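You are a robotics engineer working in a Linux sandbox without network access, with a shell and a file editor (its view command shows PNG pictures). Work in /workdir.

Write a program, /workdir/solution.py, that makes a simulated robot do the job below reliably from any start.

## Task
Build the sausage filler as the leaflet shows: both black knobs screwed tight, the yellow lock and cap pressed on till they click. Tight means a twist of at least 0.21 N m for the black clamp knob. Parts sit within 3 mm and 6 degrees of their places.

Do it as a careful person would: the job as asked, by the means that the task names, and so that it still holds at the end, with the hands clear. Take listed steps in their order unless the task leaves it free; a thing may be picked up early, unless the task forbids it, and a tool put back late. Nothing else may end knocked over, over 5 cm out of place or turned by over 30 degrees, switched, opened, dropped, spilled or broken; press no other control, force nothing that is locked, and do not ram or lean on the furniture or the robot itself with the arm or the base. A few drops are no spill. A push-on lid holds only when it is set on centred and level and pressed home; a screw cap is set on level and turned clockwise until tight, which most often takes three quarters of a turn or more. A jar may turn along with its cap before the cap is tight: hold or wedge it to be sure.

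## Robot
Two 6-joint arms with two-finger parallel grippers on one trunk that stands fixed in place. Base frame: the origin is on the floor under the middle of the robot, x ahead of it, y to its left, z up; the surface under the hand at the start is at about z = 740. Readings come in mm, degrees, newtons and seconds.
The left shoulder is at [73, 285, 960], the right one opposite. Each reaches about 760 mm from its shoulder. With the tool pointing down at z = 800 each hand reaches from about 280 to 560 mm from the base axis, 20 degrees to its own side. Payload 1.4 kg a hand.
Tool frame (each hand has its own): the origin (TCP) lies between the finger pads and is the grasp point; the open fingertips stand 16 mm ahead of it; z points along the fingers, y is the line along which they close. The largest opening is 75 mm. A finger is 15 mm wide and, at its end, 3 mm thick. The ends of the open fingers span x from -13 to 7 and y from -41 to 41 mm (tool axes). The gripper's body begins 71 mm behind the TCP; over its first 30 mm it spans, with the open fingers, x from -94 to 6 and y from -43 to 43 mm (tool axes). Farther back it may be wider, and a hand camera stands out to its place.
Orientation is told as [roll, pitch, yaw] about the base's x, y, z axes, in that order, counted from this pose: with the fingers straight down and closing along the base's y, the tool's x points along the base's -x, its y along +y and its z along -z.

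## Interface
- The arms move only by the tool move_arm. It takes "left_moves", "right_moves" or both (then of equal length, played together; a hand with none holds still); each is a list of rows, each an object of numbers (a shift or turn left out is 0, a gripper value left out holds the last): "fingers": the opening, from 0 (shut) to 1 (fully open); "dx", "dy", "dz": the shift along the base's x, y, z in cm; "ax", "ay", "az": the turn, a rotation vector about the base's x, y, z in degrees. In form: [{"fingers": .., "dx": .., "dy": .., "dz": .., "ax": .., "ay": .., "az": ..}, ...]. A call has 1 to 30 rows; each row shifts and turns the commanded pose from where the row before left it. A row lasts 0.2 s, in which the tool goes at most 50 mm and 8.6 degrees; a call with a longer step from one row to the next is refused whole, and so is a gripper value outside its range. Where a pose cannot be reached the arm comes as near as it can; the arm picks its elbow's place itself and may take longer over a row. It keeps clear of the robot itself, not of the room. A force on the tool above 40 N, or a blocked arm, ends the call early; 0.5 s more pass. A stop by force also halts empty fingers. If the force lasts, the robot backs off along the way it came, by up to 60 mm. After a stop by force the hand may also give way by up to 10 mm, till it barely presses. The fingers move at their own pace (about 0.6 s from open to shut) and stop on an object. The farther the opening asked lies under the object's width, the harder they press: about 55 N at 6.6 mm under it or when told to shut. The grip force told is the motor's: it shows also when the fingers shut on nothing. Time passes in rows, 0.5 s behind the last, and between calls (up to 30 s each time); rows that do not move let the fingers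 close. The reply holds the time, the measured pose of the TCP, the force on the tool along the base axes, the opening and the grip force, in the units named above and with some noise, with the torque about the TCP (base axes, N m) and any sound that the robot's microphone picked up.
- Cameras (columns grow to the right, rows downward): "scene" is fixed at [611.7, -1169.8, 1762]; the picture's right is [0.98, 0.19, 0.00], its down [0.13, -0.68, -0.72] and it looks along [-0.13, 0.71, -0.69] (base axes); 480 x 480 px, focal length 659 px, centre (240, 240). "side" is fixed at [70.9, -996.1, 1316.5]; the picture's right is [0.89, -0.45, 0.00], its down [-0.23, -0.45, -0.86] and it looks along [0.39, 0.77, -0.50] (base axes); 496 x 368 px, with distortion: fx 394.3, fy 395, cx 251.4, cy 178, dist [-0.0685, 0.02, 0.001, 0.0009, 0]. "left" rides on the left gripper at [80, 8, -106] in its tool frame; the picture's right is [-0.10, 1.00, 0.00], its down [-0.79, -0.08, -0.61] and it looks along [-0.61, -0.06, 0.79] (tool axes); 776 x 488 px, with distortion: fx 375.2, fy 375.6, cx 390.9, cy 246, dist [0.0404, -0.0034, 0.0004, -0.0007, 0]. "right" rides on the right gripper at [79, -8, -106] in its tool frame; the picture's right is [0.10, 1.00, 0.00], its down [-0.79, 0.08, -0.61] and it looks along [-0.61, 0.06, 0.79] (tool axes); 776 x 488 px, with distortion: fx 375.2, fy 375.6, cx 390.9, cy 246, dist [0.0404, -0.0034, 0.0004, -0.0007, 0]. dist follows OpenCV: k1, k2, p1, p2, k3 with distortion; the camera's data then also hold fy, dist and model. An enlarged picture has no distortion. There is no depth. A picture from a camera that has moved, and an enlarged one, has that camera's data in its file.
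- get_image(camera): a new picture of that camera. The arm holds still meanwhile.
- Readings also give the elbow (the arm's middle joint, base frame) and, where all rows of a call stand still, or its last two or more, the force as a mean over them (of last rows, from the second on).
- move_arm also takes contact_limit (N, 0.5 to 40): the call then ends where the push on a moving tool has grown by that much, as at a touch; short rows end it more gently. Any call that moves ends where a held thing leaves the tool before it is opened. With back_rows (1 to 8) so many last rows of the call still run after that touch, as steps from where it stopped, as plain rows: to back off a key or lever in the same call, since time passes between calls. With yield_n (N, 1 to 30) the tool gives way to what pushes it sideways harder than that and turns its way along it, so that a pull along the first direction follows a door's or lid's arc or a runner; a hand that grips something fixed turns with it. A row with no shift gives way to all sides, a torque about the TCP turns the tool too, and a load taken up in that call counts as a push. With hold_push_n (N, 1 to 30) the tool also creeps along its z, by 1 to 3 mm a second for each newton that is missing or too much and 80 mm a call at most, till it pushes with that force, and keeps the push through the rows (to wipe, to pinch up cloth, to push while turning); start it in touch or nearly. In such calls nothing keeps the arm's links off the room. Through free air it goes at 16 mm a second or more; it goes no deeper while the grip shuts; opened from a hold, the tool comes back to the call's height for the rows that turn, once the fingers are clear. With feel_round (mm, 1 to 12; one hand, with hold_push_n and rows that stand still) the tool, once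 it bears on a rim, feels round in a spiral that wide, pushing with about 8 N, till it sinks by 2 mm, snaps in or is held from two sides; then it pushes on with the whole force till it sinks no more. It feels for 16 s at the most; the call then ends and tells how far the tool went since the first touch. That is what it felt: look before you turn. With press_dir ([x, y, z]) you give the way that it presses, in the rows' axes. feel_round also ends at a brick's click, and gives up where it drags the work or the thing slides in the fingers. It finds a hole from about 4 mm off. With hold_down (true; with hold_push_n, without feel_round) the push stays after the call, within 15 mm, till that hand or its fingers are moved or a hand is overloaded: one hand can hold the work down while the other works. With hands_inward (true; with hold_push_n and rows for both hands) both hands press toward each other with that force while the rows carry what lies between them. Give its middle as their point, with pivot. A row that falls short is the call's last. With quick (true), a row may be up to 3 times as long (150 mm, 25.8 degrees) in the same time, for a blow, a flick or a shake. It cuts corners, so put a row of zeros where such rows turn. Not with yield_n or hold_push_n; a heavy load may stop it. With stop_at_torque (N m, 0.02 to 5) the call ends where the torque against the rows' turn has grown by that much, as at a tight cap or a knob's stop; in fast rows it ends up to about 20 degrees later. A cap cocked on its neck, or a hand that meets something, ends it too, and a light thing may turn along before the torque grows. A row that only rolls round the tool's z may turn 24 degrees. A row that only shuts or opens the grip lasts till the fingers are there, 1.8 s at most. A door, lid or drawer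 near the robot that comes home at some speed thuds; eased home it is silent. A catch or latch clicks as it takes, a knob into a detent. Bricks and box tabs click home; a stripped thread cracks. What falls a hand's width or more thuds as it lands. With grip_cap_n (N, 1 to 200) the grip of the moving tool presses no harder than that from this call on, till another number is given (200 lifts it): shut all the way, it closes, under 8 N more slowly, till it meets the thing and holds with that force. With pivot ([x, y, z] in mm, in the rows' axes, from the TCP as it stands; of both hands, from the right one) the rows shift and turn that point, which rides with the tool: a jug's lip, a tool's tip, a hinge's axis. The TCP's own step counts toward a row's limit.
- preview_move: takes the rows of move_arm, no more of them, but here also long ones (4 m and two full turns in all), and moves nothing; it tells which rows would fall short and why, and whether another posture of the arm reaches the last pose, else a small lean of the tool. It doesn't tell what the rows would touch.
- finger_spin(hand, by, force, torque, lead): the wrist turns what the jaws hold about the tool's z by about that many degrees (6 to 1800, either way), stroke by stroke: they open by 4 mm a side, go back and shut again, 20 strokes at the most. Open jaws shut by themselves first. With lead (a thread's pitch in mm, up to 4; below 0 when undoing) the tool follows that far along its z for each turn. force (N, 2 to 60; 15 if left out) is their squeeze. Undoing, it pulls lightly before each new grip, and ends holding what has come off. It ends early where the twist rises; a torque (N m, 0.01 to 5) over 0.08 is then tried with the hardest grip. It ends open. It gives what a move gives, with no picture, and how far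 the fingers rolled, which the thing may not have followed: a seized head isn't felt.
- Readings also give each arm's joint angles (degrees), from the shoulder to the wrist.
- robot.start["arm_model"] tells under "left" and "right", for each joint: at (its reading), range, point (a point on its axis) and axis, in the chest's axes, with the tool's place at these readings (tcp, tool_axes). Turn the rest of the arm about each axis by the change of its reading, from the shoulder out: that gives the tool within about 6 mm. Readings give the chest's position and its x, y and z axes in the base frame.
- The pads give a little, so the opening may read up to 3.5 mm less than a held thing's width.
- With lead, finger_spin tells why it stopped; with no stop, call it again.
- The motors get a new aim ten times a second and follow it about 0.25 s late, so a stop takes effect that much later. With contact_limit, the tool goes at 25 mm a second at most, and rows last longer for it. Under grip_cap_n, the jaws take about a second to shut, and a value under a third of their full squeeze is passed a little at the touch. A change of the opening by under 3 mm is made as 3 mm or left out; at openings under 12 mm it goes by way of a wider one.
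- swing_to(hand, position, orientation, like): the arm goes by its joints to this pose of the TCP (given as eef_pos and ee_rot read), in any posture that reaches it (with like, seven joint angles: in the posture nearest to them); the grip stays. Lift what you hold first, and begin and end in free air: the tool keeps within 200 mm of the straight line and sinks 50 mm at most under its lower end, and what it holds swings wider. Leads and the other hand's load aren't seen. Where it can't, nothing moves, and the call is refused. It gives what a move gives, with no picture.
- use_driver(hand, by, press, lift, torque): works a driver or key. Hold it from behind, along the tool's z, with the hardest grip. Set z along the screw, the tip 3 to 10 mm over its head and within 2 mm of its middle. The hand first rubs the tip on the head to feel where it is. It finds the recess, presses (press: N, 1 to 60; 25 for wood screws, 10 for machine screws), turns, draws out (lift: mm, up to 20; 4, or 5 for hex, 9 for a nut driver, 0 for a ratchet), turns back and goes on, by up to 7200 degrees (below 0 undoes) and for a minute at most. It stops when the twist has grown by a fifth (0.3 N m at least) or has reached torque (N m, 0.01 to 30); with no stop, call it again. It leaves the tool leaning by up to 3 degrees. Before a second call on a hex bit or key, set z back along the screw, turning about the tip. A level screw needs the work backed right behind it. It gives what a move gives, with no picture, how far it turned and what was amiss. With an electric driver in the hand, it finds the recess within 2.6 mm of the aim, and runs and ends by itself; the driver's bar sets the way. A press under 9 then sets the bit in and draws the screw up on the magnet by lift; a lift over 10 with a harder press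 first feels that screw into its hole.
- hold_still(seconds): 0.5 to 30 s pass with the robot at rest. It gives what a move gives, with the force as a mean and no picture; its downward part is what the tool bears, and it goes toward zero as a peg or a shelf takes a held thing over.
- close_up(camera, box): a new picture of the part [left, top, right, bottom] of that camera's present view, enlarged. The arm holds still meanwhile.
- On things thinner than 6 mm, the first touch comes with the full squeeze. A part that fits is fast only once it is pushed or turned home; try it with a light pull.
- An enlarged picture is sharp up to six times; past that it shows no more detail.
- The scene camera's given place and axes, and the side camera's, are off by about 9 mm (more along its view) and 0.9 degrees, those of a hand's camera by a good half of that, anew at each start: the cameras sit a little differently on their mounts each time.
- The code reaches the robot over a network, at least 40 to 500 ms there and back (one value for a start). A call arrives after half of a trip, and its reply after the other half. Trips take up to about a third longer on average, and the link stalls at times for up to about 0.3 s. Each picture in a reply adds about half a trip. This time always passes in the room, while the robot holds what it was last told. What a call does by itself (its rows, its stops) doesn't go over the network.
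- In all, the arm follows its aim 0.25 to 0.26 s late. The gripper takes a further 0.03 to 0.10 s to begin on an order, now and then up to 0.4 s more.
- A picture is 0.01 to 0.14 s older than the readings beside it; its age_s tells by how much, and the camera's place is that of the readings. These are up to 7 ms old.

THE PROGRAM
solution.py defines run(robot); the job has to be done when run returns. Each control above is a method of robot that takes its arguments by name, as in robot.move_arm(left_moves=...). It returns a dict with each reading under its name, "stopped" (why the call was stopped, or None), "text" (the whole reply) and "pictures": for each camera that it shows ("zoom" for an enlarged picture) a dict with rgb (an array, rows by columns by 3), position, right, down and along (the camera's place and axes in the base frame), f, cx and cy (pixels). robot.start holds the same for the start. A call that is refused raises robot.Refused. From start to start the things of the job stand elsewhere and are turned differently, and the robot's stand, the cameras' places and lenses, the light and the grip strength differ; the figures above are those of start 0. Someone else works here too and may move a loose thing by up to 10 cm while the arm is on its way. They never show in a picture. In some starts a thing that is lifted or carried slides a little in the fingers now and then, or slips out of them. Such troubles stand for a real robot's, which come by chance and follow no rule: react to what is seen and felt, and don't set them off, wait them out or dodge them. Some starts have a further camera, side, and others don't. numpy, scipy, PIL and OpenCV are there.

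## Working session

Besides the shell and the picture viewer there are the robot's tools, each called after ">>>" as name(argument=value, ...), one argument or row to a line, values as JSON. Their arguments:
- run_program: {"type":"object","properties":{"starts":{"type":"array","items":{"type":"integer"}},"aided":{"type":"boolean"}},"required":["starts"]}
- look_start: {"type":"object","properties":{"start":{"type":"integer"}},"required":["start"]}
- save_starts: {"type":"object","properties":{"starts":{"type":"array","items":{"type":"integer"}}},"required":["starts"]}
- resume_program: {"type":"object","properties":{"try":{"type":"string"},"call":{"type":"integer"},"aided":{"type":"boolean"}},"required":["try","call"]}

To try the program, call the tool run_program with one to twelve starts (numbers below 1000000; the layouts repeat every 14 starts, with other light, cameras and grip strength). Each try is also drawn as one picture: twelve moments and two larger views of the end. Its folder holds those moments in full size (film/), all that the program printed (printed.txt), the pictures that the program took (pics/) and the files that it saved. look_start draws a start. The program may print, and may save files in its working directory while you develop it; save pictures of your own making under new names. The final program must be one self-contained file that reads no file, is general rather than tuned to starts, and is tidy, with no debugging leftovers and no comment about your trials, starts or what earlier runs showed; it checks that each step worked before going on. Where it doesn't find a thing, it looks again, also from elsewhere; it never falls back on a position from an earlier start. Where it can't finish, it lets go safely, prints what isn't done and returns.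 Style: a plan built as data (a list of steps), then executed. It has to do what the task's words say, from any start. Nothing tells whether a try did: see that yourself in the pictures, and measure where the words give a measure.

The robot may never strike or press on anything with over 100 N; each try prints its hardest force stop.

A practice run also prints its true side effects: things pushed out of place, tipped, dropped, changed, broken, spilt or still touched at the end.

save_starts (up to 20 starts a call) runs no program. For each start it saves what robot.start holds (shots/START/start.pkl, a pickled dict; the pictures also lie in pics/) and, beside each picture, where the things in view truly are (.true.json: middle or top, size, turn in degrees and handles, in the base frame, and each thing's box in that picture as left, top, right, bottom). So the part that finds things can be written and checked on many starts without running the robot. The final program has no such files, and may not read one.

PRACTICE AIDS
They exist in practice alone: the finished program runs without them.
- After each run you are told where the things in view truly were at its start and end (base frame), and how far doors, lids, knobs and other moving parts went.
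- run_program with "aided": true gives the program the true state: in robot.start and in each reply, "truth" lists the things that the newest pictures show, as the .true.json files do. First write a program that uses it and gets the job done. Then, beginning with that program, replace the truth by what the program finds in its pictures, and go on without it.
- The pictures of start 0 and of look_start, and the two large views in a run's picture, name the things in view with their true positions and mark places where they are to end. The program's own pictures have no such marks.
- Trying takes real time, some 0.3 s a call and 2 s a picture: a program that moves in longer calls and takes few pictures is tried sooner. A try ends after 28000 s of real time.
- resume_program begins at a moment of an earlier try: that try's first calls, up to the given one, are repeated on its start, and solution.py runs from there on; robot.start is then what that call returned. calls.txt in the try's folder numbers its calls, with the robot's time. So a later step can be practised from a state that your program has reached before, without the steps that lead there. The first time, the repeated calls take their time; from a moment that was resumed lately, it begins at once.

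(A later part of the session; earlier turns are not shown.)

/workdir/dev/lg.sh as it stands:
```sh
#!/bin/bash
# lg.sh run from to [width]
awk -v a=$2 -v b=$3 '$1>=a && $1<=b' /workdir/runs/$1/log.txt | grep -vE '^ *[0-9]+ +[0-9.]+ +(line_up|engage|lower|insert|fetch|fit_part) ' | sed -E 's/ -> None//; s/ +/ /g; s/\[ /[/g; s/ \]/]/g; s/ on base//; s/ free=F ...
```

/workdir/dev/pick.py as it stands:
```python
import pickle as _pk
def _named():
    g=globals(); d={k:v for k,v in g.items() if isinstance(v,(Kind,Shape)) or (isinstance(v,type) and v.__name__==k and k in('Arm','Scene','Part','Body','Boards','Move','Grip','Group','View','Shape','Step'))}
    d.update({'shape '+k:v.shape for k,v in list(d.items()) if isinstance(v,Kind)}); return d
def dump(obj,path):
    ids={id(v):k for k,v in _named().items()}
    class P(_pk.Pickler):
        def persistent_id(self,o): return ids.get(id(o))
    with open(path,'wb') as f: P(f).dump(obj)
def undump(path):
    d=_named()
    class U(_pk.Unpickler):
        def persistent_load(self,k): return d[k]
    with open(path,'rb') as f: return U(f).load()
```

```bash
cd /workdir; cat src/c_parts.py
```

```text
# ---------------------------------------------------------------- the things

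ROD_X, ROD_RADIUS, ROD_TOP = 72.1, 3.95, 203.0
CUP_FLOOR, CUP_TOP, SOCKET_TOP = 55.1, 67.0, 59.6
SLOT_BACK, SLOT_FRONT = -56.1, -61.8
NOZZLE_SEAT, LOCK_SEAT = shift(0, -56.5, 34) @ turn("x", 90), shift(0, -58.95, SOCKET_TOP)
KNOB_SEATS, CAP_SEAT = (shift(ROD_X, 0, 183), shift(-ROD_X, 0, 183)), shift(z=226)


def mirrored(side, low, high):
    xs = sorted((side * low[0], side * high[0]))
    return Block((xs[0], *low[1:]), (xs[1], *high[1:]))


def base_shape(rough=False):
    """The base about its cup's axis, the socket towards -y. The rough one has only the edges that red borders on."""
    solids = [Block((-94.3, -69.3, 5), (94.3, 59.3, 11.4)), Tube(51, 12, CUP_FLOOR), Tube(51, CUP_FLOOR, 65, 45.8),
              Tube(51, 65, CUP_TOP, 47.5), Block((-25.8, SLOT_BACK, 12), (25.8, -44, SOCKET_TOP))]
    edges = [circle(51.05, CUP_TOP), circle(47.5, CUP_TOP), circle(13.8, CUP_FLOOR, count=36),
             line((-18.6, SLOT_BACK, SOCKET_TOP), (18.6, SLOT_BACK, SOCKET_TOP), 10)]
    walls = [(0, 0, 15, 60, 51.05, 51.05)]
    for s in (1, -1):
        solids += [mirrored(s, (18.6, -65.9, 12), (25.8, SLOT_BACK, SOCKET_TOP)),
                   mirrored(s, (12, -65.9, 12), (18.6, SLOT_FRONT, SOCKET_TOP)),
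                   Tube(ROD_RADIUS, 12, ROD_TOP - 1, at=(s * ROD_X, 0)),
                   Tube(7.6, 12, 19, at=(s * ROD_X, 0)), Tube(7.6, 164, 171, at=(s * ROD_X, 0))]
        edges += [line((s * x, -65.9, 15), (s * x, -65.9, 50), 10) for x in (25.85, 11.95)]
        corners = [(11.95, -65.9), (11.95, SLOT_FRONT), (18.6, SLOT_FRONT), (18.6, SLOT_BACK)]
        edges += [line((s * a[0], a[1], SOCKET_TOP), (s * b[0], b[1], SOCKET_TOP)) for a, b in zip(corners, corners[1:])]
        edges.append(circle(2.9, ROD_TOP, (s * ROD_X, 0), 16))
        walls += [(s * ROD_X, 0, 25, 160, ROD_RADIUS, ROD_RADIUS), (s * ROD_X, 0, 175, 202, ROD_RADIUS, ROD_RADIUS)]
    corners = [(-1, -1), (1, -1), (1, 1), (-1, 1)]
    for a, b in zip(corners, corners[1:] + corners[:1]):
        inward = -np.r_[np.add(a, b), 0]
        edges += [line((94.5 * a[0], 64.5 * a[1] - 5.05, z), (94.5 * b[0], 64.5 * b[1] - 5.05, z), 24, facing)
                  for z, facing in ((11.5, inward), (5.0, -inward))]
    return Shape(solids, edges[2:3] + edges[-8:]) if rough else Shape(solids, edges, walls)


def finger_shape():
    """One finger in the tool's axes, its pad on y = 0, as the hand's camera sees its outline."""
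    outer = [(6.05, 3.09, 15), (6.4, 7.64, -11.36), (6.96, 25.3, -54.36)]
    lower = [(5.04, 0.07, 16), (-4.76, 0.07, 16), (-17.28, 0.07, 2.03), (-38.97, 1.5, -22.06)]
    edges = [line(a, b, 14) for a, b in zip(outer, outer[1:])] + [line((6.05, 0.3, 16), (6.05, 2, 16))]
    edges += [line(a, b, 10, (0, -1, 0)) for a, b in zip(lower, lower[1:])]
    return Shape([Block((0, 3, -40), (1, 4, -39))], edges)


def nozzle_shape():
    """The nozzle along z from the back of its flange; y points up."""
    edges = [circle(8.15, 90), circle(6.1, 90)] + [line((x, 17.4, 0), (x, 17.4, 4.8)) for x in (-17.7, 17.7)]
    edges += [rectangle(17.7, 17.3, z) for z in (0, 4.8)]
    solids = [slab(17.5, 17.1, 0.2, 4.6), Tube(10.4, 4.6, 22), Tube(9.2, 22, 46), Tube(8, 46, 90)]
    return Shape(solids, edges, [(0, 0, 4.8, 18, 10.55, 10.55), (0, 0, 18, 73, 10.55, 8.15), (0, 0, 73, 90, 8.15, 8.15)])


def lock_shape():
    edges = [rectangle(20, 6.45, 0), rectangle(20, 6.45, 18.05), rectangle(18, 4.45, 20.05), uprights(20, 6.45, 0, 18),
             rectangle(17.65, 2.5, -6.05), rectangle(16.65, 1.5, -7.05), uprights(17.65, 2.5, -6, 0)]
    return Shape([slab(19.8, 6.25, 0.2, 18), slab(18, 4.45, 18, 19.9), slab(17.45, 2.3, -6.1, 0.2)], edges)


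def ring_shape(radius, bore, top, bottom=0.0):
    edges = [circle(r, z) for r in (radius, bore) for z in (bottom, top)]
    walls = [(0, 0, bottom, top, radius, radius)] if top - bottom > 8 else []
    return Shape([Tube(radius - 0.1, bottom, top, bore + 0.1)], edges, walls)


def seal_shape():
    return Shape([Tube(44.7, 1, 3.2, 28.1), Tube(43.9, 0, 3.9, 28.1)], [circle(44.85, 3.3), circle(45, 1), circle(28, 4), circle(28, 0.1)])


def barrel_shape():
    edges = [circle(45.05, 108.9, count=30), circle(41.95, 110.1), circle(45.05, 1)]
    return Shape([Tube(44.9, 0, 109, 42.05), Tube(44.2, 109, 110, 42.05)], edges, [(0, 0, 3, 107, 45.05, 45.05)])


def piston_shape(whole=True):
    """The piston, or only its spindle's square end and pin."""
    solids = [Tube(5.8, 24, 153), slab(4.25, 4.25, 153, 168), Tube(3.3, 168, 178.5)]
    edges = [circle(2.4, 179.2, count=12), rectangle(4.46, 4.46, 167.9), rectangle(3.46, 3.46, 168.9), uprights(4.46, 4.46, 154, 167.9)]
    walls = [(0, 0, 169, 178, 3.45, 3.45)]
    if whole:
        solids += [Tube(41.2, 0, 14.9), Tube(13.8, 15, 24.9)]
        edges += [circle(41.35, 15), circle(41.35, 1.3), circle(14, 25, count=30)]
        walls.append((0, 0, 27, 150, 5.95, 5.95))
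    return Shape(solids, edges, walls)


def bridge_shape():
    edges = [rectangle(88, 21.9, 0), rectangle(88, 21.9, 9.6), uprights(88, 21.9, 0, 9.6), circle(7.64, 9.6)]
    return Shape([slab(87.9, 21.8, 0, 9.5)], edges + [circle(4.67, 9.6, (x, 0)) for x in (-ROD_X, ROD_X)])


def wheel_shape():
    solids = [Tube(44.3, 0, 12, 35.5), Tube(42.3, 12, 13.9, 35.5), slab(10.7, 10.7, 0, 13.7),
              slab(35.5, 3.3, 2, 7.2), slab(3.3, 35.5, 2, 7.2)]
    edges = [circle(r, z, count=48) for r, z in ((44.4, 2), (44.4, 11.9), (42.4, 14), (35.4, 14), (35.4, 0.3))]
    edges += [rectangle(10.8, 10.8, 13.8), rectangle(4.92, 4.92, 13.8)]
    for angle, y in itertools.product((0, 90, 180, 270), (-3.4, 3.4)):
        edges.append(line(*carry(turn("z", angle), [(10.8, y, 7.3), (35.4, y, 7.3)])))
    return Shape(solids, edges)


def cap_shape():
    return Shape([Tube(8.9, 0, 15), Tube(4, 15, 16.8)], [circle(9, 0), circle(9, 15)], [(0, 0, 0, 15, 9, 9)])


BASE, ROUGH_BASE, SPINDLE_END, FINGER = base_shape(), base_shape(True), piston_shape(False), finger_shape()
SEAL_BOARD = Shape([slab(50, 50, 0, 8)], [rectangle(50, 50, 8)])
BRIDGE_REST = Shape([slab(75, 28, 0, 8)] + [Block((x - 3, -28, 8), (x + 3, 28, 15.8)) for x in (-48, 48)])
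LEAFLET = Shape([Block((0, -210, 0), (195, 210, 265), [(-2, 0, 1, 0)])])
BLADE = Shape([Block((-60, -0.6, -11), (7.2, 9, 16.8), [(0, 1, 0.172, 6.5), (-1, 0, 0.92, 20.2)]),
               Block((-96, -0.6, -75), (7.2, 27, -11), [(0, 1, 0.41, 3.9), (-1, 0, 0.92, 20.2)])])
PALM = Shape([Block((-96, -46, -130), (9, 46, -62))])
HOUSING = Shape([Block((-99, -49, -108), (12, 49, -66)), Block((-84, -40, -225), (-4, 40, -108)),
                 Block((-4, -16, -130), (66, 16, -96)), Block((64, -22, -124), (96, 22, -90), [(0.8, 0, 0.6, 13)])])
STAND = Shape([Block((120, -465, 828), (163, 465, 897))])
PAD = np.array([(6.2, -60), (6.2, 16), (-4.8, 16), (-74.7, -60)])


# ---------------------------------------------------------------- ways to hold them

@dataclass
class Grip:
    """The tool's pose on a part, and the fingers' gap on it and on the way to it.

    A rough grip only moves a part about. A grip that comes in askew turns the part square as the fingers shut.
    """
    tool: np.ndarray
    width: float
    opening: float
    cost: float = 0.0
    rough: bool = False
    skew: np.ndarray = None

    @property
    def approach(self):
        return self.tool if self.skew is None else self.skew @ self.tool


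def pinch(point, heading, tilt, depth):
    """The tool's pose with the point in the middle of the pads and the fingertips that far below it."""
    corners = carry(hand_at((0, 0, 0), 0, tilt), np.c_[PAD[:, 0], np.zeros(4), PAD[:, 1]])
    low = int(corners[:, 2].argmin())
    level = corners[low, 2] + depth
    sides = [np.interp(level, side[:, 2], side[:, 0]) for side in (corners[low::-1], corners[low:])]
    return shift(*point) @ turn("z", heading) @ hand_at((-np.mean(sides), 0, -level), 0, tilt)


TILTS = (-24, -12, 0, 10, 18, 26, 34, 41, 47, 53)


def pinches(points, headings, depth, width, opening, cost=0.0, rough=False, frame=np.eye(4), tilts=TILTS):
    return [Grip(frame @ pinch(point, heading, tilt, depth), width, opening, cost + (abs(tilt - 8) / 35) ** 2, rough)
            for point, heading, tilt in itertools.product(points, headings, tilts)]


def leaning(grips, angle):
    """Rough grips that lean to either side about the lower fingertip, for parts that lie close to something tall."""
    found = []
    for grip, side in itertools.product(grips, (1, -1)):
        tip = grip.tool @ shift(0, side * (grip.width / 2 + 4), 16)
        tool = tip @ turn("x", side * angle) @ inverse(tip) @ grip.tool
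        depth = (inverse(grip.tool) @ tool)[2, 3]
        found.append(Grip(grip.tool @ shift(z=depth), grip.width, grip.width + 12, grip.cost + 3, True,
                          tool @ shift(z=-depth) @ inverse(grip.tool)))
    return found


def upright_grips(height, depth, width, opening, lean):
    grips = pinches([(0, 0, height)], (0,), depth, width, opening)
    return grips + leaning(grips[1:3], lean)


def nozzle_grips():
    """Grips on the tube that keep clear of the flange, and rough ones on the flange's edges."""
    grips, lying, flange = [], turn("x", -90) @ turn("z", -90), slab(17.8, 18, 0, 4.8)
    for along, roll in itertools.product((19, 27, 36, 46), (0, -15, 15, -30, 30)):
        cost = abs(along - 24) / 30 + abs(roll) / 25
        grips += pinches([(along, 0, 0)], (0, 180), 10.5, 20, 38, cost, frame=turn("z", roll) @ lying)
    rim = np.vstack([np.linspace(a, b, 30) for a, b in zip(PAD, PAD[1:])])
    pads = np.vstack([np.insert(rim, 1, y, axis=1) for y in (-12, 12)])
    grips = [grip for grip in grips if flange.distance(carry(grip.tool, pads)).min() > 2.5]
    return grips + pinches([(2.4, 0, 4)], (0, 180), 10, 35.6, 52, 2, True, lying, TILTS + (60,))


def lock_grips():
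    lying, tilts = turn("x", -90), (-31, -26, 28, 36, 42, 47, 53)
    ends = pinches([(0, -13, 0)], (90, -90), 5.6, 40, 56, frame=lying, tilts=tilts)
    rough = (pinches([(0, -10, 0)], (90, -90), 5.6, 40, 56, 0.2, True, lying)
             + pinches([(0, -6.5, 0)], (0, 180), 5.6, 27, 44, 0.5, True, lying))
    return ends + rough + leaning([grip for k, grip in enumerate(rough) if k % len(TILTS) < 3], 9)


def bridge_grips():
    grips = pinches([(x, 0, 5) for x in (0, -15, 15)], (0,), 6.5, 44, 62)
    return grips + [replace(grip, opening=75, cost=grip.cost + abs(skew) / 12, skew=turn("z", skew))
                    for grip in grips[:len(TILTS)] for skew in (-34, -25, -14, 14, 25, 34)]


def spins(count):
    return np.array([turn("z", angle) for angle in np.arange(count) * 360 / count])


@dataclass(eq=False)
class Kind:
    """A kind of part: how it looks, how it lies on the table, which turns leave it the same, how to hold it."""
    name: str
    shape: Shape
    hue: str
    lying: np.ndarray
    yaws: np.ndarray
    symmetry: np.ndarray
    grips: list
    weight: float
    count: int = 1
    perch: float = 0.0

    @property
    def centre(self):
        return self.shape.skin.mean(0)


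ROUND, FLAT = spins(24), np.eye(4)
NOZZLE = Kind("nozzle", nozzle_shape(), "white", shift(0, 42, 18.1) @ turn("x", 96.6), spins(30), spins(1),
              nozzle_grips(), 0.3)
LOCK = Kind("yellow lock", lock_shape(), "yellow", shift(0, 6.5, 6.45) @ turn("x", 90), spins(24), spins(2),
            lock_grips(), 0.1)
RING = Kind("blue ring", seal_shape(), "blue", FLAT, spins(1), ROUND,
            pinches([(0, 36.5, 2), (0, -36.5, 2)], (0,), 4.2, 18, 32), 0.2, perch=14)
BARREL = Kind("barrel", barrel_shape(), "white", FLAT, spins(1), ROUND,
              pinches([(0, 43.5, 101), (0, -43.5, 101)], (0,), 10, 3, 24, tilts=TILTS + (61,)), 2.0)
PISTON = Kind("piston", piston_shape(), "white", FLAT, spins(1), spins(4),
              pinches([(0, 0, 128)], range(0, 90, 15), 14, 13, 56, tilts=TILTS[3:] + (62, 70, 78)), 2.0)
BRIDGE = Kind("red bridge", bridge_shape(), "red", FLAT, spins(48)[:24], spins(2), bridge_grips(), 1.0,
              perch=16)
WASHER = Kind("washer", ring_shape(12, 4.45, 3.9), "white", FLAT, spins(1), ROUND,
              upright_grips(2.2, 2.2, 24, 38, 4.5), 0.0, 2)
KNOB = Kind("black knob", ring_shape(15.05, 4.28, 16.9, 4.1), "black", FLAT, spins(1), ROUND,
            upright_grips(10.5, 7.5, 30, 46, 16), 0.2, 2)
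WHEEL = Kind("hand wheel", wheel_shape(), "black", FLAT, spins(24)[:6], spins(4),
             pinches([(0, 0, 11.3)], (0,), 3.6, 21.6, 36)
             + [Grip(turn("z", 45) @ grip.tool, 9, 24, grip.cost + 1.5)
                for grip in pinches([(0, 40, 8), (0, -40, 8)], (0,), 6, 9, 24)], 0.6)
CAP = Kind("yellow cap", cap_shape(), "yellow", FLAT, spins(1), ROUND, upright_grips(9, 6.5, 18, 34, 16), 0.0)
KINDS = (BRIDGE, RING, WHEEL, BARREL, PISTON, LOCK, KNOB, CAP, NOZZLE, WASHER)
```

```bash
cd /workdir; dev/lg.sh 046_start43 419 1023 220 | grep -i "piston\|wheel" | grep -v "swing_to\|drive\|settle" | cut -c1-220; sed -n 150,260p dev/harness.py; tail -25 runs/046_start43/printed.txt | cut -c1-300; ls runs/046_start43
```

```text
 419 877 do fit_part piston
 419 877 left_at_work fit_part piston
 419 877 bring fit_part piston
 419 877 uncover Kind(name='piston', shape=<<run_path>.Shape object at 0x7f4a
 419 877 take piston Move(left tilt 41->41 cost 3.9)
 428 896.7 sight_square left piston sup 0.77/56 yaw 80.6 true 81.0
 428 896.7 sight left piston 16 -> True sup 0.77/56 err [1.3 6.2 0.1] est [380.2 -247 90] true [375.5 -244.6 89] tilt 0.0/0 yaw -9.4/171.0
 428 896.7 take piston Move(left tilt 41->41 cost 3.6)
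 432 900 sight_square left piston sup 0.72/55 yaw 8.5 true 81.0
 432 900 sight left piston 16 -> True sup 0.72/55 err [-12.7 -1.2 2] est [374 -232.4 91.9] true [375.5 -244.6 89] tilt 0.0/0 yaw 8.5/171.0
 432 900 take piston Move(left tilt 34->34 cost 3.5)
 436 903.4 sight_square left piston sup 0.61/56 yaw 79.2 true 81.0
 436 903.4 sight left piston 16 -> True sup 0.61/56 err [-8 0.5 2.4] est [375.3 -237.2 92.3] true [375.5 -244.6 89] tilt 0.0/0 yaw -10.8/171.0
 436 903.4 take piston Move(left tilt 34->34 cost 3.4)
 440 906.6 sight_square left piston sup 0.73/55 yaw 80.6 true 81.0
 440 906.6 sight left piston 16 -> True sup 0.73/55 err [-9.8 0.2 3.1] est [375.2 -235.4 93] true [375.5 -244.6 89] tilt 0.0/0 yaw -9.4/171.0
 443 909.8 sight_square left piston sup 0.78/55 yaw 8.3 true 81.0
 443 909.8 sight left piston 5 -> True sup 0.78/55 err [-13.7 -1.6 1.3] est [373.7 -231.4 91.1] true [375.5 -244.6 89] tilt 0.0/0 yaw 8.3/171.0
 443 909.8 grasp left piston  40.00
 458 941.4 compare left piston [0 0 169.1] -> True sup 0.73/888 0.65/561 true [-6.7 -1.4 271] relerr [-0.5 0 1.5] base [1.3 -0.5 -0.4 -0.1] tilt 6.5/7 yaw 179.6/-18
 463 954.6 compare left piston [0 0 169.1] barrel -> True sup 0.76/681 0.65/601 0.79/178 true [1.5 0.9 261] relerr [-0.4 -0.3 0.4] base [1.5 -0.6 0.5 -0.1] tilt 0.7/1 yaw 179.9/-18
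 484 993.1 compare left piston [0 -0 237.6] -> True sup 0.57/1062 0.61/348 true [-0.6 0.1 148] relerr [-0.9 -0.7 -0.2] base [1 0.2 0.3 0] tilt 1.1/0 yaw 179.3/-18
 484 993.1 inspect left piston  -> True hue 0.31/52 0.50/44 0.49/39 0.46/39
 516 1055.2 compare right red bridge [0 0 238.2] piston -> True sup 0.67/971 0.87/384 0.58/220 true [-1.6 -0.8 246] relerr [1 -1 -0.8] base [2.7 2.1 0.3 -0.1] tilt 1.0/0 yaw -0.4/-180
 526 1070.3 compare right red bridge [0 0 212.2] piston -> True sup 0.82/1043 0.88/368 0.58/258 true [-0.6 -0.9 222] relerr [-0.3 -1.4 -1] base [1.1 5.9 1.6 -0.1] tilt 0.4/1 yaw -0.5/-180
 947 1983.4 do fit_part hand wheel
 947 1983.4 left_at_work fit_part hand wheel
 947 1983.4 bring fit_part hand wheel
 947 1983.4 uncover Kind(name='hand wheel', shape=<<run_path>.Shape object at 0x
 947 1983.4 take hand wheel Move(right tilt 34->34 cost 4.1)
 951 1995 MOVED hand wheel [462.0, -336.0, 747] [513.0, -311.0, 747]
 953 1995.8 sight right hand wheel 16 -> False sup 0.31/249 err [-52 -22.1 -0] est [-413.1 -32.6 9.2] true [-392.7 -88.1 7] tilt 0.0/0 yaw -65.3/-158.0
 953 1995.8 !!!! Setback: the hand wheel is not where it was take < fetch < bring < fit_part < do
 983 2043.8 left_at_work fit_part hand wheel
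 983 2043.8 bring fit_part hand wheel
 983 2043.8 uncover Kind(name='hand wheel', shape=<<run_path>.Shape object at 0x
 983 2043.8 take hand wheel Move(right tilt 34->34 cost 4.3)
 987 2069.8 sight right hand wheel 16 -> True sup 0.81/256 err [-1.2 -1.8 1.1] est [-400.8 -88.9 8.1] true [-392.7 -88.1 7] tilt 0.0/0 yaw -67.3/-158.0
 989 2072.7 sight right hand wheel 5 -> True sup 0.84/233 err [-1.6 -2.7 0.7] est [-401.7 -88.3 7.7] true [-392.7 -88.1 7] tilt 0.1/0 yaw -67.2/-158.0
 989 2072.7 grasp right hand wheel  40.00
1003 2095.2 compare right hand wheel [0 0 238] -> True sup 0.70/2335 0.66/844 true [5.7 2.5 258] relerr [0.3 0.5 0.1] base [3 3.7 1.3 -0.3] tilt 0.1/0 yaw -90.1/-180
1010 2105.1 compare right hand wheel [0 0 238] piston -> True sup 0.73/2187 0.76/846 0.67/74 true [-0.7 -1.9 247] relerr [0.2 1.8 -0] base [2.4 4.8 0.5 -0.3] tilt 0.7/1 yaw -89.7/-179
1019 2123.3 compare right hand wheel [0 0 228] piston -> True sup 0.76/2106 0.75/862 0.62/65 true [0.3 -2 237] relerr [-0.2 1.1 0.1] base [2.5 4.4 0.6 -0.2] tilt 1.4/1 yaw -89.9/-180

Arm.learn = learn
_aims = Arm.aims


def aims(self, path, force=(0, 0, 0)):
    self.moved = path[-1] - self.joints
    return _aims(self, path, force)


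Arm.aims = aims
exec(open('/workdir/dev/traces.py').read())


def checkpoint(b, k):
    dump(dict(arms=b.arms, rest={n: v for n, v in vars(b).items() if n not in ('rig', 'arms', 'views', 'troubles')}, k=k), 'state_%d.pkl' % SPY[0].n)
    log('#### checkpoint before step', k, 'cpu %.0f' % time.process_time())


def run(robot):
    first = 0
    spy = SPY[0] = Spy(robot, RESUME[1] if RESUME else 0)
    if RESUME:
        D = undump('/workdir/runs/%s/state_%d.pkl' % RESUME); b = Builder.__new__(Builder); b.rig = Rig.__new__(Rig)
        b.rig.robot, b.rig.clicked = spy, False; b.arms = b.rig.arms = D['arms']; b.watcher = None; b.troubles = Setback, robot.Refused, ValueError, cv2.error; vars(b).update(D['rest']); first = D['k']
        for a in b.arms:
            a.astray = getattr(a, 'astray', True)
            if not hasattr(a, 'lag'): a.lag, a.doubt = np.c_[PLAY, np.tile((0.055, -0.02, 0), (6, 1))], np.tile(np.diag([0.15, 0.025, 0.025, 0.15]) ** 2, (6, 1, 1))
    else:
        b = Builder(spy)
    try:
        experiment(b, first)
    except Exception as e:
        log('CRASH', traceback.format_exc()[-900:]); print('CRASH', repr(e)[:200]); checkpoint(b, LAST.get('k', first))
    print('calls', spy.n, 'clock %.0f cpu %.0f' % (spy.clock, time.process_time()))


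def steps(b, first, last=99):
    for k in range(first, min(len(PLAN), last)):
        LAST['k'] = k
        if not b.do(PLAN[k]):
            log('#### FAILED', str(PLAN[k])); _print('FAILED', PLAN[k]); checkpoint(b, k); return False
        checkpoint(b, k + 1)
    return True


_print = print


def print(*a, **k):
    if a and str(a[0]).startswith('Setback'):
        tb = traceback.extract_tb(sys.exc_info()[2]); log('!!!!', a[0], ' < '.join(f.name for f in tb[::-1] if f.name != 'g'))
        _print(SPY[0].n, a[0][9:70])
    else: _print(*a, **k)
953 the hand wheel is not where it was.
calls 1212 clock 2504 cpu 325
calls.txt
cases
film
film.png
lag.txt
log.txt
ov
pics
printed.txt
replies.txt
solution.py
state_1156.pkl
state_1198.pkl
state_1208.pkl
state_1212.pkl
state_147.pkl
state_206.pkl
state_245.pkl
state_263.pkl
state_315.pkl
state_419.pkl
state_484.pkl
state_551.pkl
state_56.pkl
state_611.pkl
state_652.pkl
state_695.pkl
state_789.pkl
state_826.pkl
state_947.pkl
```

```bash
cd /workdir; ls runs/046_start43/pics | sed -n 1,5p; ls runs/046_start43/pics | grep -E "^(42[6-9]|43|44[0-4]|48[1-4]|101[6-9])" ; ls runs/046_start43/ov | grep -E "^0(42|43|44)"; cat dev/traces.py | head -80; cat src/d_vision.py
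```

```text
000_left.json
000_left.png
000_right.json
000_right.png
000_scene.json
1016_zoom.json
1016_zoom.png
429_left.json
429_left.png
430_zoom.json
430_zoom.png
431_right.json
431_right.png
432_zoom.json
432_zoom.png
435_left.json
435_left.png
436_zoom.json
436_zoom.png
437_right.json
437_right.png
438_zoom.json
438_zoom.png
483_zoom.json
483_zoom.png
484_zoom.json
484_zoom.png
0428_sight.jpg
0428_square.jpg
0432_sight.jpg
0432_square.jpg
0436_sight.jpg
0436_square.jpg
0440_sight.jpg
0440_square.jpg
0443_sight.jpg
0443_square.jpg
0448_held.jpg
for n in ('do','survey','fetch','park','lay_down','insert','fit_part','press','tighten','place_base','back_out'): trace(n)
trace('drive', lambda s, arm, *a: state(arm), True)
trace('glide', moved, True)
trace('settle', moved, True)
trace('take', lambda s, part, move: 'opening %.1f' % move.arm.opening)
trace('sight', lambda s, arm, part, *a: shown('sight') + ' ' + tell(s, part), True)
trace('sight_held', lambda s, arm, *a: shown('held') + ' open %.1f ' % arm.opening + tell(s, arm.held).split(' on base')[0] + ' tilt %.1f' % lean(arm.held.at), True)
def shown4(tag):
    views, bodies, others, r = LAST['fit']
    ims = [cv2.resize(drawn_on(v, bodies, others), (776, 488)) for v in views]; ims += [ims[0] * 0] * (4 - len(ims))
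    cv2.imwrite('ov/%04d_%s.jpg' % (SPY[0].n, tag), np.vstack([np.hstack(ims[:2]), np.hstack(ims[2:])]))
    return 'sup ' + ' '.join('%.2f/%d' % x for x in r)
trace('compare', lambda s, arm, part, *a: shown4('cmp') + ' ' + rel(s, part), True)
trace('let_go', None, True)
trace('engage', lambda s, arm, seat, *a: 'offset %s' % s.offset(arm.held, seat))
trace('lower', lambda s, arm, seat, *a: 'offset %s' % s.offset(arm.held, seat))
trace('sight_work', lambda s, arm, *a: shown('work') + ' ' + base_err(s), True)
trace('wring', lambda s, arm, *a: 'Tz %.2f' % arm.torque[2], True)
trace('pull', lambda s, *a: base_err(s))
trace('overlook', lambda s, *a: base_err(s), True)
def scene_report(s, *a):
    S = s.scene
    return base_err(s) + ' at %s yaw %.0f lacks %s' % (S.base.at[:2, 3], bearing(S.base.at[:, 0]), [k.name for k in KINDS if S.lacks(k)])
trace('look_round', scene_report)
trace('watch', lambda s, *a: brief(s.watcher), True)
_follow = Rig.follow
def follow(self, paths, pace=35.0, *a, **k):
    r = _follow(self, paths, pace, *a, **k)
    for arm, p in paths.items():
        if pace == 2 and len(p) == 2: log('dip', 'miss', between(arm.tool, arm.tools(p[-1])), 'dq', (arm.joints - p[0]).round(2).tolist(), 'F', arm.force.round())
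    return r
Rig.follow = follow
trace('sidle', lambda s, arm, seat, *a: 'offset %s' % s.offset(arm.held, seat))
trace('stir', lambda s, arm, seat: 'offset %s F %s' % (s.offset(arm.held, seat), arm.force.round()), True)
trace('nudge'); trace('square_up')
trace('sight_square', lambda s, arm, part: shown('square') + ' yaw %.1f true %s' % (bearing(part.at[:, 0]) % 90, true_of('piston')['yaw'] % 90), True)
def hue_report(s, arm, part, *a):
    out = []
    for v in LAST['fit'][0]:
        mask = hue_mask(v, part.kind.hue); skin = part.skin[:300]; others = [*arm.hand(), *s.scene.bodies()]
        px = v.project(skin[v.sees(skin, others)])[0].astype(int)
        out.append('%.2f/%d' % (mask[px[:, 1], px[:, 0]].mean() if len(px) else 0, len(px)))
    return 'hue ' + ' '.join(out)
trace('inspect', hue_report, True)
for n in ('clear_bench', 'left_at_work', 'bring', 'uncover', 'grasp'): trace(n)

# ---- cases for offline work
OLDLOG = globals().get('OLDLOG')
def nums(s): return np.array(re.findall(r'-?\d+\.?\d*', s), float)
def truth_of(self, name, part):
    if OLDLOG is None:
        b = true_base(); t = part is not None and true_of(NAMES[part.kind.name], part.middle)
        return dict(base=b if b is not None and len(b) else None, abs=np.array(t['centre']) if t else None, tilt=t.get('tilt') if t else None, yaw=t['yaw'] if t else None)
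    l = [l for l in OLDLOG.get(SPY[0].n, []) if re.match(r'\s*\d+\s+[\d.]+\s+=?%s ' % name, l) and ('->' in l or 'base err' in l)]
    out = dict(base=None, abs=None, tilt=None, yaw=None)
    if not l: return out
    l = l[-1]; m = re.search(r'base (?:err )?\[([^\]]*)\]', l)
    if m and name != 'sight':
        e = nums(m[1]); e = e[[0, 1, 2, 5]] if len(e) == 6 else e; at = self.scene.base.at
        out['base'] = shift(*(at[:3, 3] - e[:3])) @ turn('z', bearing(at[:, 0]) - e[3])
    m = re.search(r'tilt [\d.]+/(\d+) yaw -?[\d.]+/(-?[\d.]+)', l)
    if m: out['tilt'], out['yaw'] = float(m[1]), float(m[2]) + (bearing(out['base'][:, 0]) if name == 'compare' else 0)
    m = re.search(r'true \[([^\]]*)\]', l)
    if name == 'compare' and m: out['abs'] = carry(out['base'], nums(m[1]))
    m = re.search(r' err \[([^\]]*)\]', l)
    if name in ('sight', 'sight_held') and m: out['abs'] = part.middle - nums(m[1])
    return out
def record(name):
    f = getattr(Builder, name)
    def g(self, *a, **k):
        if self.scene is None or LAST.get('recording'): return f(self, *a, **k)
        os.makedirs('cases', exist_ok=True); n = SPY[0].n; S = copy.copy(self.scene)
        if name != 'look_round': S.room = S.boards = None
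        args = [len(x) if isinstance(x, list) else x for x in a]
        stem = 'cases/%04d_%s' % (n, name)
        dump((self.arms, S, self.watcher, args), stem + '.pkl'); LAST['recording'] = True
        try: r = f(self, *a, **k)
        finally: LAST['recording'] = False
        part = a[1] if name in ('sight', 'compare') else a[0].held if name == 'sight_held' else None
        try: pickle.dump(dict(truth_of(self, name, part), last=SPY[0].n, result=r), open(stem + '.true', 'wb'))
# ---------------------------------------------------------------- pictures and model fitting

def camera_pose(picture):
    axes = np.array([picture["right"], picture["down"], picture["along"]], float).T
    u, _, vt = np.linalg.svd(axes)
    return pose(u @ vt, picture["position"])


class View:
    """One picture without distortion, and the camera that took it."""

    def __init__(self, picture, camera):
        self.camera = camera
        self.focal = np.array([picture["f"], picture.get("fy", picture["f"])], float)
        self.centre = np.array([picture["cx"], picture["cy"]], float) - 0.5
        rgb = np.ascontiguousarray(picture["rgb"], np.uint8)
        self.size = np.array(rgb.shape[1::-1])
        self.clear = np.ones(rgb.shape[:2], bool)
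        if picture.get("dist") is not None:
            maps = cv2.initUndistortRectifyMap(self.lens, np.array(picture["dist"], float), None, self.lens,
                                               rgb.shape[1::-1], cv2.CV_32FC1)
            rgb = cv2.remap(rgb, *maps, cv2.INTER_LINEAR, borderMode=cv2.BORDER_REPLICATE)
            self.clear = cv2.remap(self.clear.astype(np.uint8), *maps, cv2.INTER_NEAREST) > 0
        self.tone = cv2.GaussianBlur(np.log(rgb.astype(np.float32) + 25), (0, 0), 0.8)
        few = self.tone[::8, ::8].reshape(-1, 3)
        plain = (np.ptp(few, axis=1) < 0.4) & (few.mean(1) > 4.55)
        self.grey = np.median(few[plain], 0) if plain.sum() > 50 else np.full(3, 5.0, np.float32)

    @property
    def lens(self):
        return np.array([[self.focal[0], 0, self.centre[0]], [0, self.focal[1], self.centre[1]], [0, 0, 1]])

    def screen(self, bodies):
        """Marks the pixels that these bodies, the camera's own hand, take up."""
        pixels = np.stack(np.meshgrid(*(np.arange(1.5, n, 4) for n in self.size)), -1)
        far = self.eye + 400 * self.rays(pixels.reshape(-1, 2))
        hidden = np.any([body.hides(self.eye, far) for body in bodies], 0).reshape(pixels.shape[:2])
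        hidden = cv2.dilate(hidden.astype(np.uint8), np.ones((3, 3)))
        self.clear &= cv2.resize(hidden, self.clear.shape[::-1], interpolation=cv2.INTER_NEAREST) == 0

    @property
    def eye(self):
        return self.camera.at[:3, 3]

    def project(self, points):
        """Pixels and depths of points."""
        local = carry(inverse(self.camera.at), points)
        depth = np.maximum(local[..., 2], 1e-3)
        return local[..., :2] / depth[..., None] * self.focal + self.centre, depth

    def rays(self, pixels):
        flat = (np.asarray(pixels, float) - self.centre) / self.focal
        return np.concatenate([flat, np.ones_like(flat[..., :1])], -1) @ self.camera.at[:3, :3].T

    def covers(self, pixels, border=3):
        inside = ((pixels >= border) & (pixels <= self.size - 1 - border)).all(-1)
        cells = np.where(inside[..., None], pixels, 0).astype(int)
        return inside & self.clear[cells[..., 1], cells[..., 0]]

    def sees(self, points, bodies=()):
        pixels, depth = self.project(points)
        seen = self.covers(pixels) & (depth > 20)
        for body in bodies:
            if seen.any() and self.looks_past(body, points[seen]):
                seen[seen] = ~body.hides(self.eye, points[seen])
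        return seen

    def looks_past(self, body, points):
        rays, offset = points - self.eye, body.middle - self.eye
        t = np.clip(rays @ offset / (rays ** 2).sum(1), 0, 1)
        return (np.linalg.norm(t[:, None] * rays - offset, axis=1) < body.shape.reach).any()


def sample(image, pixels):
    pixels = pixels.astype(np.float32)
    return cv2.remap(image, pixels[..., 0], pixels[..., 1], cv2.INTER_LINEAR, borderMode=cv2.BORDER_REPLICATE)


class Trace:
    """The edges of one body that one view shows, and the picture's edges near them."""

    def __init__(self, view, body, bodies):
        self.view, self.body = view, body
        contours = body.shape.contours(carry(inverse(body.at), view.eye))
        self.total = len(contours)
        self.contours = contours[view.sees(carry(body.at, contours[:, :3]), bodies)]

    def project(self):
        """Points in space, their pixels and depths, and the edges' normals in the picture."""
        points = carry(self.body.at, self.contours[:, :3])
        pixels, depth = self.view.project(points)
        along = self.view.project(points + 0.1 * self.contours[:, 3:6] @ self.body.at[:3, :3].T)[0] - pixels
        along /= np.linalg.norm(along, axis=1, keepdims=True) + 1e-9
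        return points, pixels, depth, np.c_[-along[:, 1], along[:, 0]]

    def search(self, reach):
        """Finds the strongest few edges within reach (mm) across each point."""
        _, pixels, depth, normals = self.project()
        self.scale = self.view.focal[0] / depth
        span = int(np.clip(reach * np.median(self.scale), 2, 60)) + 2
        strip = pixels[:, None] + np.arange(-span, span + 1)[None, :, None] * normals[:, None]
        beside = normals[:, None, ::-1] * (1.5, -1.5)
        tone = sum(sample(self.view.tone, strip + k * beside) for k in (-1, 0, 1)) / 3
        slope = np.linalg.norm(tone[:, 2:] - tone[:, :-2], axis=2) / 2
        slope *= self.view.covers(strip[:, 1:-1], 2)
        before, here, after = slope[:, :-2], slope[:, 1:-1], slope[:, 2:]
        peaks = np.where((here > before) & (here >= after) & (here > 0.012), here, 0)
        best = np.argsort(-peaks, axis=1)[:, :4]
        before, here, after, self.strength = (np.take_along_axis(a, best, 1) for a in (before, here, after, peaks))
        offset = best - span + 2 + 0.5 * (after - before) / np.maximum(2 * here - before - after, 1e-6)
        self.found = pixels[:, None] + offset[..., None] * normals[:, None]

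    def misfit(self, width):
        """For each point: its miss (mm), the miss's rate with a shift of the point, and its weight."""
        points, pixels, depth, normals = self.project()
        miss = ((self.found - pixels[:, None]) * normals[:, None]).sum(2) / self.scale[:, None]
        width = np.maximum(width, 0.8 / self.scale)[:, None]
        merit = np.minimum(self.strength, 0.15) ** 0.7 * np.exp(-0.5 * (miss / width) ** 2)
        best = merit.argmax(1)[:, None]
        miss, strength = (np.take_along_axis(a, best, 1)[:, 0] for a in (miss, self.strength))
        weight = np.minimum(strength / 0.04, 1) * np.maximum(1 - (miss / (2.5 * width[:, 0])) ** 2, 0) ** 2
        flat = (pixels - self.view.centre) / self.view.focal
        rate = np.c_[normals, -(normals * flat).sum(1)] @ self.view.camera.at[:3, :3].T
        return points, miss, rate, weight


def fit(views, bodies, others=(), reaches=(3, 1.5, 0.7)):
    """Moves the bodies and cameras that have slack till the bodies' edges lie on the pictures'.

    Gives for each body the share of its edges in view that were found, and how many those are.
    """
    free = [b for b in dict.fromkeys([*bodies, *(v.camera for v in views)]) if b.slack is not None]
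    starts = [b.at for b in free]
    stiffness = np.concatenate([1 / np.array(b.slack, float) ** 2 for b in free] or [np.zeros(0)])
    traces = []
    for reach in reaches:
        traces = [Trace(view, body, (*bodies, *others)) for view in views for body in bodies]
        traces = [trace for trace in traces if len(trace.contours) > 3]
        for trace in traces:
            trace.search(reach)
        for width in (0.6 * reach, 0.4 * reach, 0.3 * reach) if free else ():
            lhs = np.diag(stiffness)
            rhs = stiffness * np.concatenate([between(b.at, start) for b, start in zip(free, starts)])
            for trace in traces:
                points, miss, rate, weight = trace.misfit(width)
                rows = np.zeros((len(miss), 6 * len(free)))
                for mover, sign in ((trace.body, 1), (trace.view.camera, -1)):
                    if mover in free:
                        k = 6 * free.index(mover)
                        rows[:, k:k + 6] = sign * np.c_[rate, np.radians(np.cross(points - mover.at[:3, 3], rate))]
                weight *= 30 / (30 + len(miss)) / ((0.4 * width) ** 2 + (0.7 / trace.scale) ** 2 + 0.15 ** 2)
                lhs += rows.T @ (weight[:, None] * rows)
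                rhs += rows.T @ (weight * miss)
            for body, step in zip(free, np.linalg.solve(lhs, rhs).reshape(-1, 6)):
                body.at = nudged(body.at, step)
    support = []
    for body in bodies:
        found = [trace.misfit(0.3)[3] for trace in traces if trace.body is body]
        say = sum(len(some) / (len(some) + 60) for some in found)
        support.append((sum(some.sum() / (len(some) + 60) for some in found) / max(say, 1e-6), sum(map(len, found))))
    return support


def slide(view, body, others, reach, step=None):
    """The shifts across the line of sight that best lay the body's edges on the picture's, best first."""
    trace = Trace(view, body, (body, *others))
    if len(trace.contours) < 8:
        return [np.zeros(3)]
    _, pixels, depth, normals = trace.project()
    scale = view.focal[0] / np.median(depth)
    step = step or max(reach / 16, 1 / scale)
    soft = cv2.GaussianBlur(view.tone, (0, 0), max(0.5 * step * scale, 0.5))
    slopes = np.dstack([cv2.Sobel(soft, -1, 1, 0), cv2.Sobel(soft, -1, 0, 1)]) * np.float32(step * scale / 8)
    ticks = np.arange(-int(reach / step), int(reach / step) + 1) * step
    grid = np.stack(np.meshgrid(ticks, ticks), -1)
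    every = slice(None, None, len(pixels) // 200 + 1)
    spots = pixels[every] + grid.reshape(-1, 1, 2) * scale
    normals = normals[every].astype(np.float32)
    across, down = sample(slopes[..., :3], spots), sample(slopes[..., 3:], spots)
    right = np.linalg.norm(across * normals[:, :1] + down * normals[:, 1:], axis=2)
    wrong = np.linalg.norm(down * normals[:, :1] - across * normals[:, 1:], axis=2)
    score = (np.sqrt(np.clip(right - wrong, 0, 0.25)) * view.covers(spots)).mean(1).reshape(grid.shape[:2])
    score = score.astype(np.float32)
    peaks = np.argwhere(score == cv2.dilate(score, np.ones((3, 3))))
    peaks = sorted(peaks.tolist(), key=lambda at: -score[at[0], at[1]])[:4]
    return [view.camera.at[:3, :2] @ grid[row, column] for row, column in peaks]



def hue_mask(view, hue):
    """Which pixels have that colour, with the table's grey taken as neutral."""
    red, green, blue = cv2.split(np.log((np.exp(view.tone) - 17) / (np.exp(view.grey) - 17)))
    warm, mellow = red - green, green - blue
    tint = np.maximum(np.abs(warm), np.abs(mellow))
    tests = {"red": lambda: (warm > 0.75) & (warm > 3 * mellow),
             "blue": lambda: warm + mellow < -0.4,
             "yellow": lambda: mellow - 1.2 * warm > 0.32,
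             "wood": lambda: (mellow > 0.18) & (warm > 0.25 * mellow) & (warm < 0.9 * mellow),
             "black": lambda: (tint < 0.25) & (green < -0.65),
             "white": lambda: (tint < 0.2) & (green > -0.6),
             "grey": lambda: (tint < 0.15) & (green > -0.9)}
    return view.clear & tests[hue]()


def from_above(view, image, level, corner, size, step):
    """A picture laid flat on a level: columns run along x, rows along y."""
    ground = np.array([[step, 0, corner[0]], [0, step, corner[1]], [0, 0, level], [0, 0, 1]], float)
    return cv2.warpPerspective(image, view.lens @ inverse(view.camera.at)[:3] @ ground, tuple(size),
                               flags=cv2.INTER_LINEAR | cv2.WARP_INVERSE_MAP)


def scan(view, shape, mask, stances, spot, reach, step):
    """Slides a shape, in each of its stances, over the table round a spot. Gives (score, pose) of the best fits."""
    level = np.median(carry(stances[0], shape.contours(np.array([0, 0, 1e3]))[:, :3])[:, 2])
    half, rim = int(reach / step), int(1.5 * shape.reach / step) + 4
    ground = (level, np.subtract(spot, (half + rim) * step), (2 * (half + rim) + 1,) * 2, step)
    mask = from_above(view, mask, *ground)
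    if mask.sum() * step ** 2 < 60:
        return []
    tone = cv2.GaussianBlur(from_above(view, view.tone, *ground), (0, 0), 0.6)
    across, down = cv2.Sobel(tone, -1, 1, 0) / 8, cv2.Sobel(tone, -1, 0, 1) / 8
    field = np.dstack([(across ** 2 - down ** 2).sum(2), 2 * (across * down).sum(2)])
    inside = cv2.erode(from_above(view, view.clear.astype(np.uint8), *ground), np.ones((5, 5)))
    field *= (cv2.dilate(mask, np.ones((3, 3))) * inside / (np.linalg.norm(field, axis=2) + 0.03 ** 2))[..., None]
    field = cv2.GaussianBlur(field, (0, 0), 0.7)
    found = []
    for stance in stances:
        at = shift(*spot) @ stance
        eye = carry(inverse(at), view.eye)
        contours = shape.contours(eye)
        contours = contours[~shape.hides(eye, contours[:, :3])]
        points = carry(at, np.stack([contours[:, :3], contours[:, :3] + 0.1 * contours[:, 3:6]]))
        flat = view.eye + (points - view.eye) * ((level - view.eye[2]) / (points[..., 2:] - view.eye[2]))
        angle = 2 * np.arctan2(*(flat[1] - flat[0]).T[1::-1])
        cells = np.rint((flat[0, :, :2] - spot) / step).astype(int) + rim
        keep = ((cells >= 0) & (cells <= 2 * rim)).all(1)
        stencil = np.zeros((2 * rim + 1, 2 * rim + 1, 2), np.float32)
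        np.add.at(stencil, (cells[keep, 1], cells[keep, 0]), -np.c_[np.cos(angle), np.sin(angle)][keep])
        score = cv2.matchTemplate(field, stencil, cv2.TM_CCORR) / max(keep.sum(), 20)
        for row, column in np.argwhere((score == cv2.dilate(score, np.ones((9, 9)))) & (score > 0.12)):
            found.append((float(score[row, column]), shift((column - half) * step, (row - half) * step) @ at))
    return sorted(found, key=lambda item: -item[0])
```

```bash
cd /workdir; rm -f /tmp/m.png; python3 -c "
import cv2,numpy as np
R='runs/046_start43/'
ims=[cv2.imread(R+'ov/%s_square.jpg'%k) for k in ('0440','0443')]+[cv2.imread(R+'pics/%s_zoom.png'%k)[::-1,::-1] for k in ('483','484')]
ims=[cv2.resize(i,(int(i.shape[1]*500/i.shape[0]),500)) for i in ims]
cv2.imwrite('/tmp/m.png',np.hstack(ims))
"; cat dev/cases.py | head -60; cat /tmp/c4.py; cat /tmp/c3.py
```

```text
# cases.py name [glob of runs] [-v] [kind] : re-runs recorded perception cases with the current src
exec(open('/workdir/dev/off.py').read()); exec(open('/workdir/dev/pick.py').read())
np.set_printoptions(precision=1, suppress=True, linewidth=200)
_stems = {}
def stems_of(run):
    if run not in _stems:
        calls = [int(l.split()[0]) for l in open(run + '/calls.txt') if l.split()[-1] in ('get_image', 'close_up')]
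        files = sorted((f[:-4] for f in glob.glob(run + '/pics/*.png') if '/000_' not in f), key=lambda f: int(f.split('/')[-1].split('_')[0]))
        _stems[run] = dict(zip(calls[-len(files):], files))
    return _stems[run]
class FakeRig(Rig):
    def __init__(s, arms, stems): s.arms, s.pics, s.used = arms, [loadpic(f) for f in stems], set()
    def picture(s, arm, points=None):
        eye = (chain(arm.side, arm.reading)[0] @ arm.told_mount)[:3, 3]
        own = [k for k, p in enumerate(s.pics) if norm(np.array(p['position']) - eye) < 8]
        k = next((k for k in own if k not in s.used), own[-1]); s.used.add(k)
        arm.locate(camera_pose(s.pics[k]) @ inverse(arm.told_mount)); return s.pics[k]
LAST = {}
_fit = fit
def fit(views, bodies, others=(), reaches=(3, 1.5, 0.7)):
    r = _fit(views, bodies, others, reaches); LAST['fit'] = (views, bodies, others, r); LAST['n'] = LAST.get('n', 0) + 1; return r
_refit = refit
def refit(views, body, others, *a, **k):
    r = _refit(views, body, others, *a, **k); LAST['fit'] = (views, [body], others, [r]); LAST.setdefault('refits', []).append(r); return r
def load_case(f):
    run, n = f.split('/cases/')[0], int(f.split('/')[-1][:4])
    arms, S, watcher, args = undump(f); T = pickle.load(open(f[:-4] + '.true', 'rb'))
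    b = Builder.__new__(Builder); b.arms, b.scene, b.watcher = arms, S, watcher
    for p in S.parts: p.shape = p.kind.shape
    b.rig = FakeRig(arms, [s for c, s in stems_of(run).items() if n < c <= T['last']])
    LAST.clear(); return b, args, T
def case_files(name, runs='04*'): return sorted(f for f in glob.glob('/workdir/runs/%s/cases/*_%s.pkl' % (runs, name)) if os.path.exists(f[:-4] + '.true') and f.split('/')[-1][5:-4] == name)
def tag(f): return f.split('/')[-3].replace('_start', '/') + ':' + f.split('/')[-1][:4]
def show(out='/tmp/m.png', scale=.85):
    views, bodies, others, r = LAST['fit']; sheet([cv2.resize(overlay(v, bodies, others, gain=1.2), (776, 488)) for v in views], 2, out, scale)
def pmap(f, items):
    import multiprocessing as mp
    with mp.get_context('fork').Pool(2) as p: return p.map(f, items, 1)
def one_compare(f):
    b, args, T = load_case(f); part = args[1]; t0 = time.process_time(); _b = borne_out; S = []; globals()['borne_out'] = lambda *s: (S.append(s), _b(*s))[1]; ok = b.compare(*args); globals()['borne_out'] = _b; r = (S[part is args[0].held:] + LAST['fit'][3])[:2]
    e = carry(inverse(b.scene.base.at), part.middle) - carry(inverse(T['base']), T['abs']) if T['abs'] is not None and T['base'] is not None else np.full(3, np.nan)
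    if part.kind is KNOB: e = e - (0, 0, 2)
    return dict(f=f, kind=part.kind.name, held=part is args[0].held, ok=ok, e=e, sup=r, base=between(T['base'], b.scene.base.at)[[0, 1, 2, 5]] if T['base'] is not None else None, cpu=time.process_time() - t0, tilt=(round(lean(part.at), 1), T['tilt']))
def one_sight(f):
    b, args, T = load_case(f); arm, part = args[:2]; e0 = part.middle - T['abs'] if T['abs'] is not None else np.zeros(3)
    t0 = time.process_time(); ok = b.sight(arm, part, args[-1])
    return dict(f=f, kind=part.kind.name, reach=args[-1], ok=ok, e0=e0, e=part.middle - T['abs'] if T['abs'] is not None else np.zeros(3), sup=LAST['refits'], tilt=180 - lean(arm.tool), yaw=(round(bearing(part.at[:, 0])), T['yaw']), cpu=time.process_time() - t0)
def one_held(f):
    b, args, T = load_case(f); arm = args[0]; part = arm.held; e0 = part.middle - T['abs'] if T['abs'] is not None else np.zeros(3); g0 = arm.grip
    ok = b.sight_held(*args[:2])
    return dict(f=f, kind=part.kind.name, ok=ok, e0=e0, e=part.middle - T['abs'] if T['abs'] is not None else np.zeros(3), sup=LAST['refits'], move=between(g0, arm.grip))
def sups(r): return ' '.join('%.2f/%d' % x for x in r)
exec(open('/workdir/dev/cases.py').read())
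old = pickle.load(open('/tmp/cmp_old.pkl', 'rb')); old = [r for r in old if r['kind'] in sys.argv[1].split(',') and (len(sys.argv) < 3 or sys.argv[2] in r['f'])]
R = pmap(one_compare, [r['f'] for r in old]); pickle.dump(R, open('/tmp/cmp4.pkl', 'wb'))
for held in (0, 1):
    for name, X in (('old', old), ('new', R)):
        e = np.array([r['e'] for r in X if r['held'] == held and r['ok']]); n = np.abs(e).max(1)
        print(held, name, len(e), 'rms', np.sqrt((e ** 2).mean(0)), '>2:', (n > 2).sum(), '>4:', (n > 4).sum(), 'cpu %.1f' % np.mean([r['cpu'] for r in X]))
for a, r in zip(old, R):
    if np.abs(r['e']).max() > 3.2 or not r['ok']: print(tag(r['f']), r['held'], r['ok'], a['e'], r['e'], sups(r['sup']), r['tilt'])
exec(open('/workdir/dev/cases.py').read())
r = one_compare(glob.glob('/workdir/runs/%s/cases/%s_compare.pkl' % (sys.argv[1], sys.argv[2]))[0]); print(r['e'], sups(r['sup']), r['base'], r['tilt'], sups(LAST['refits'])); show(scale=.9)
```

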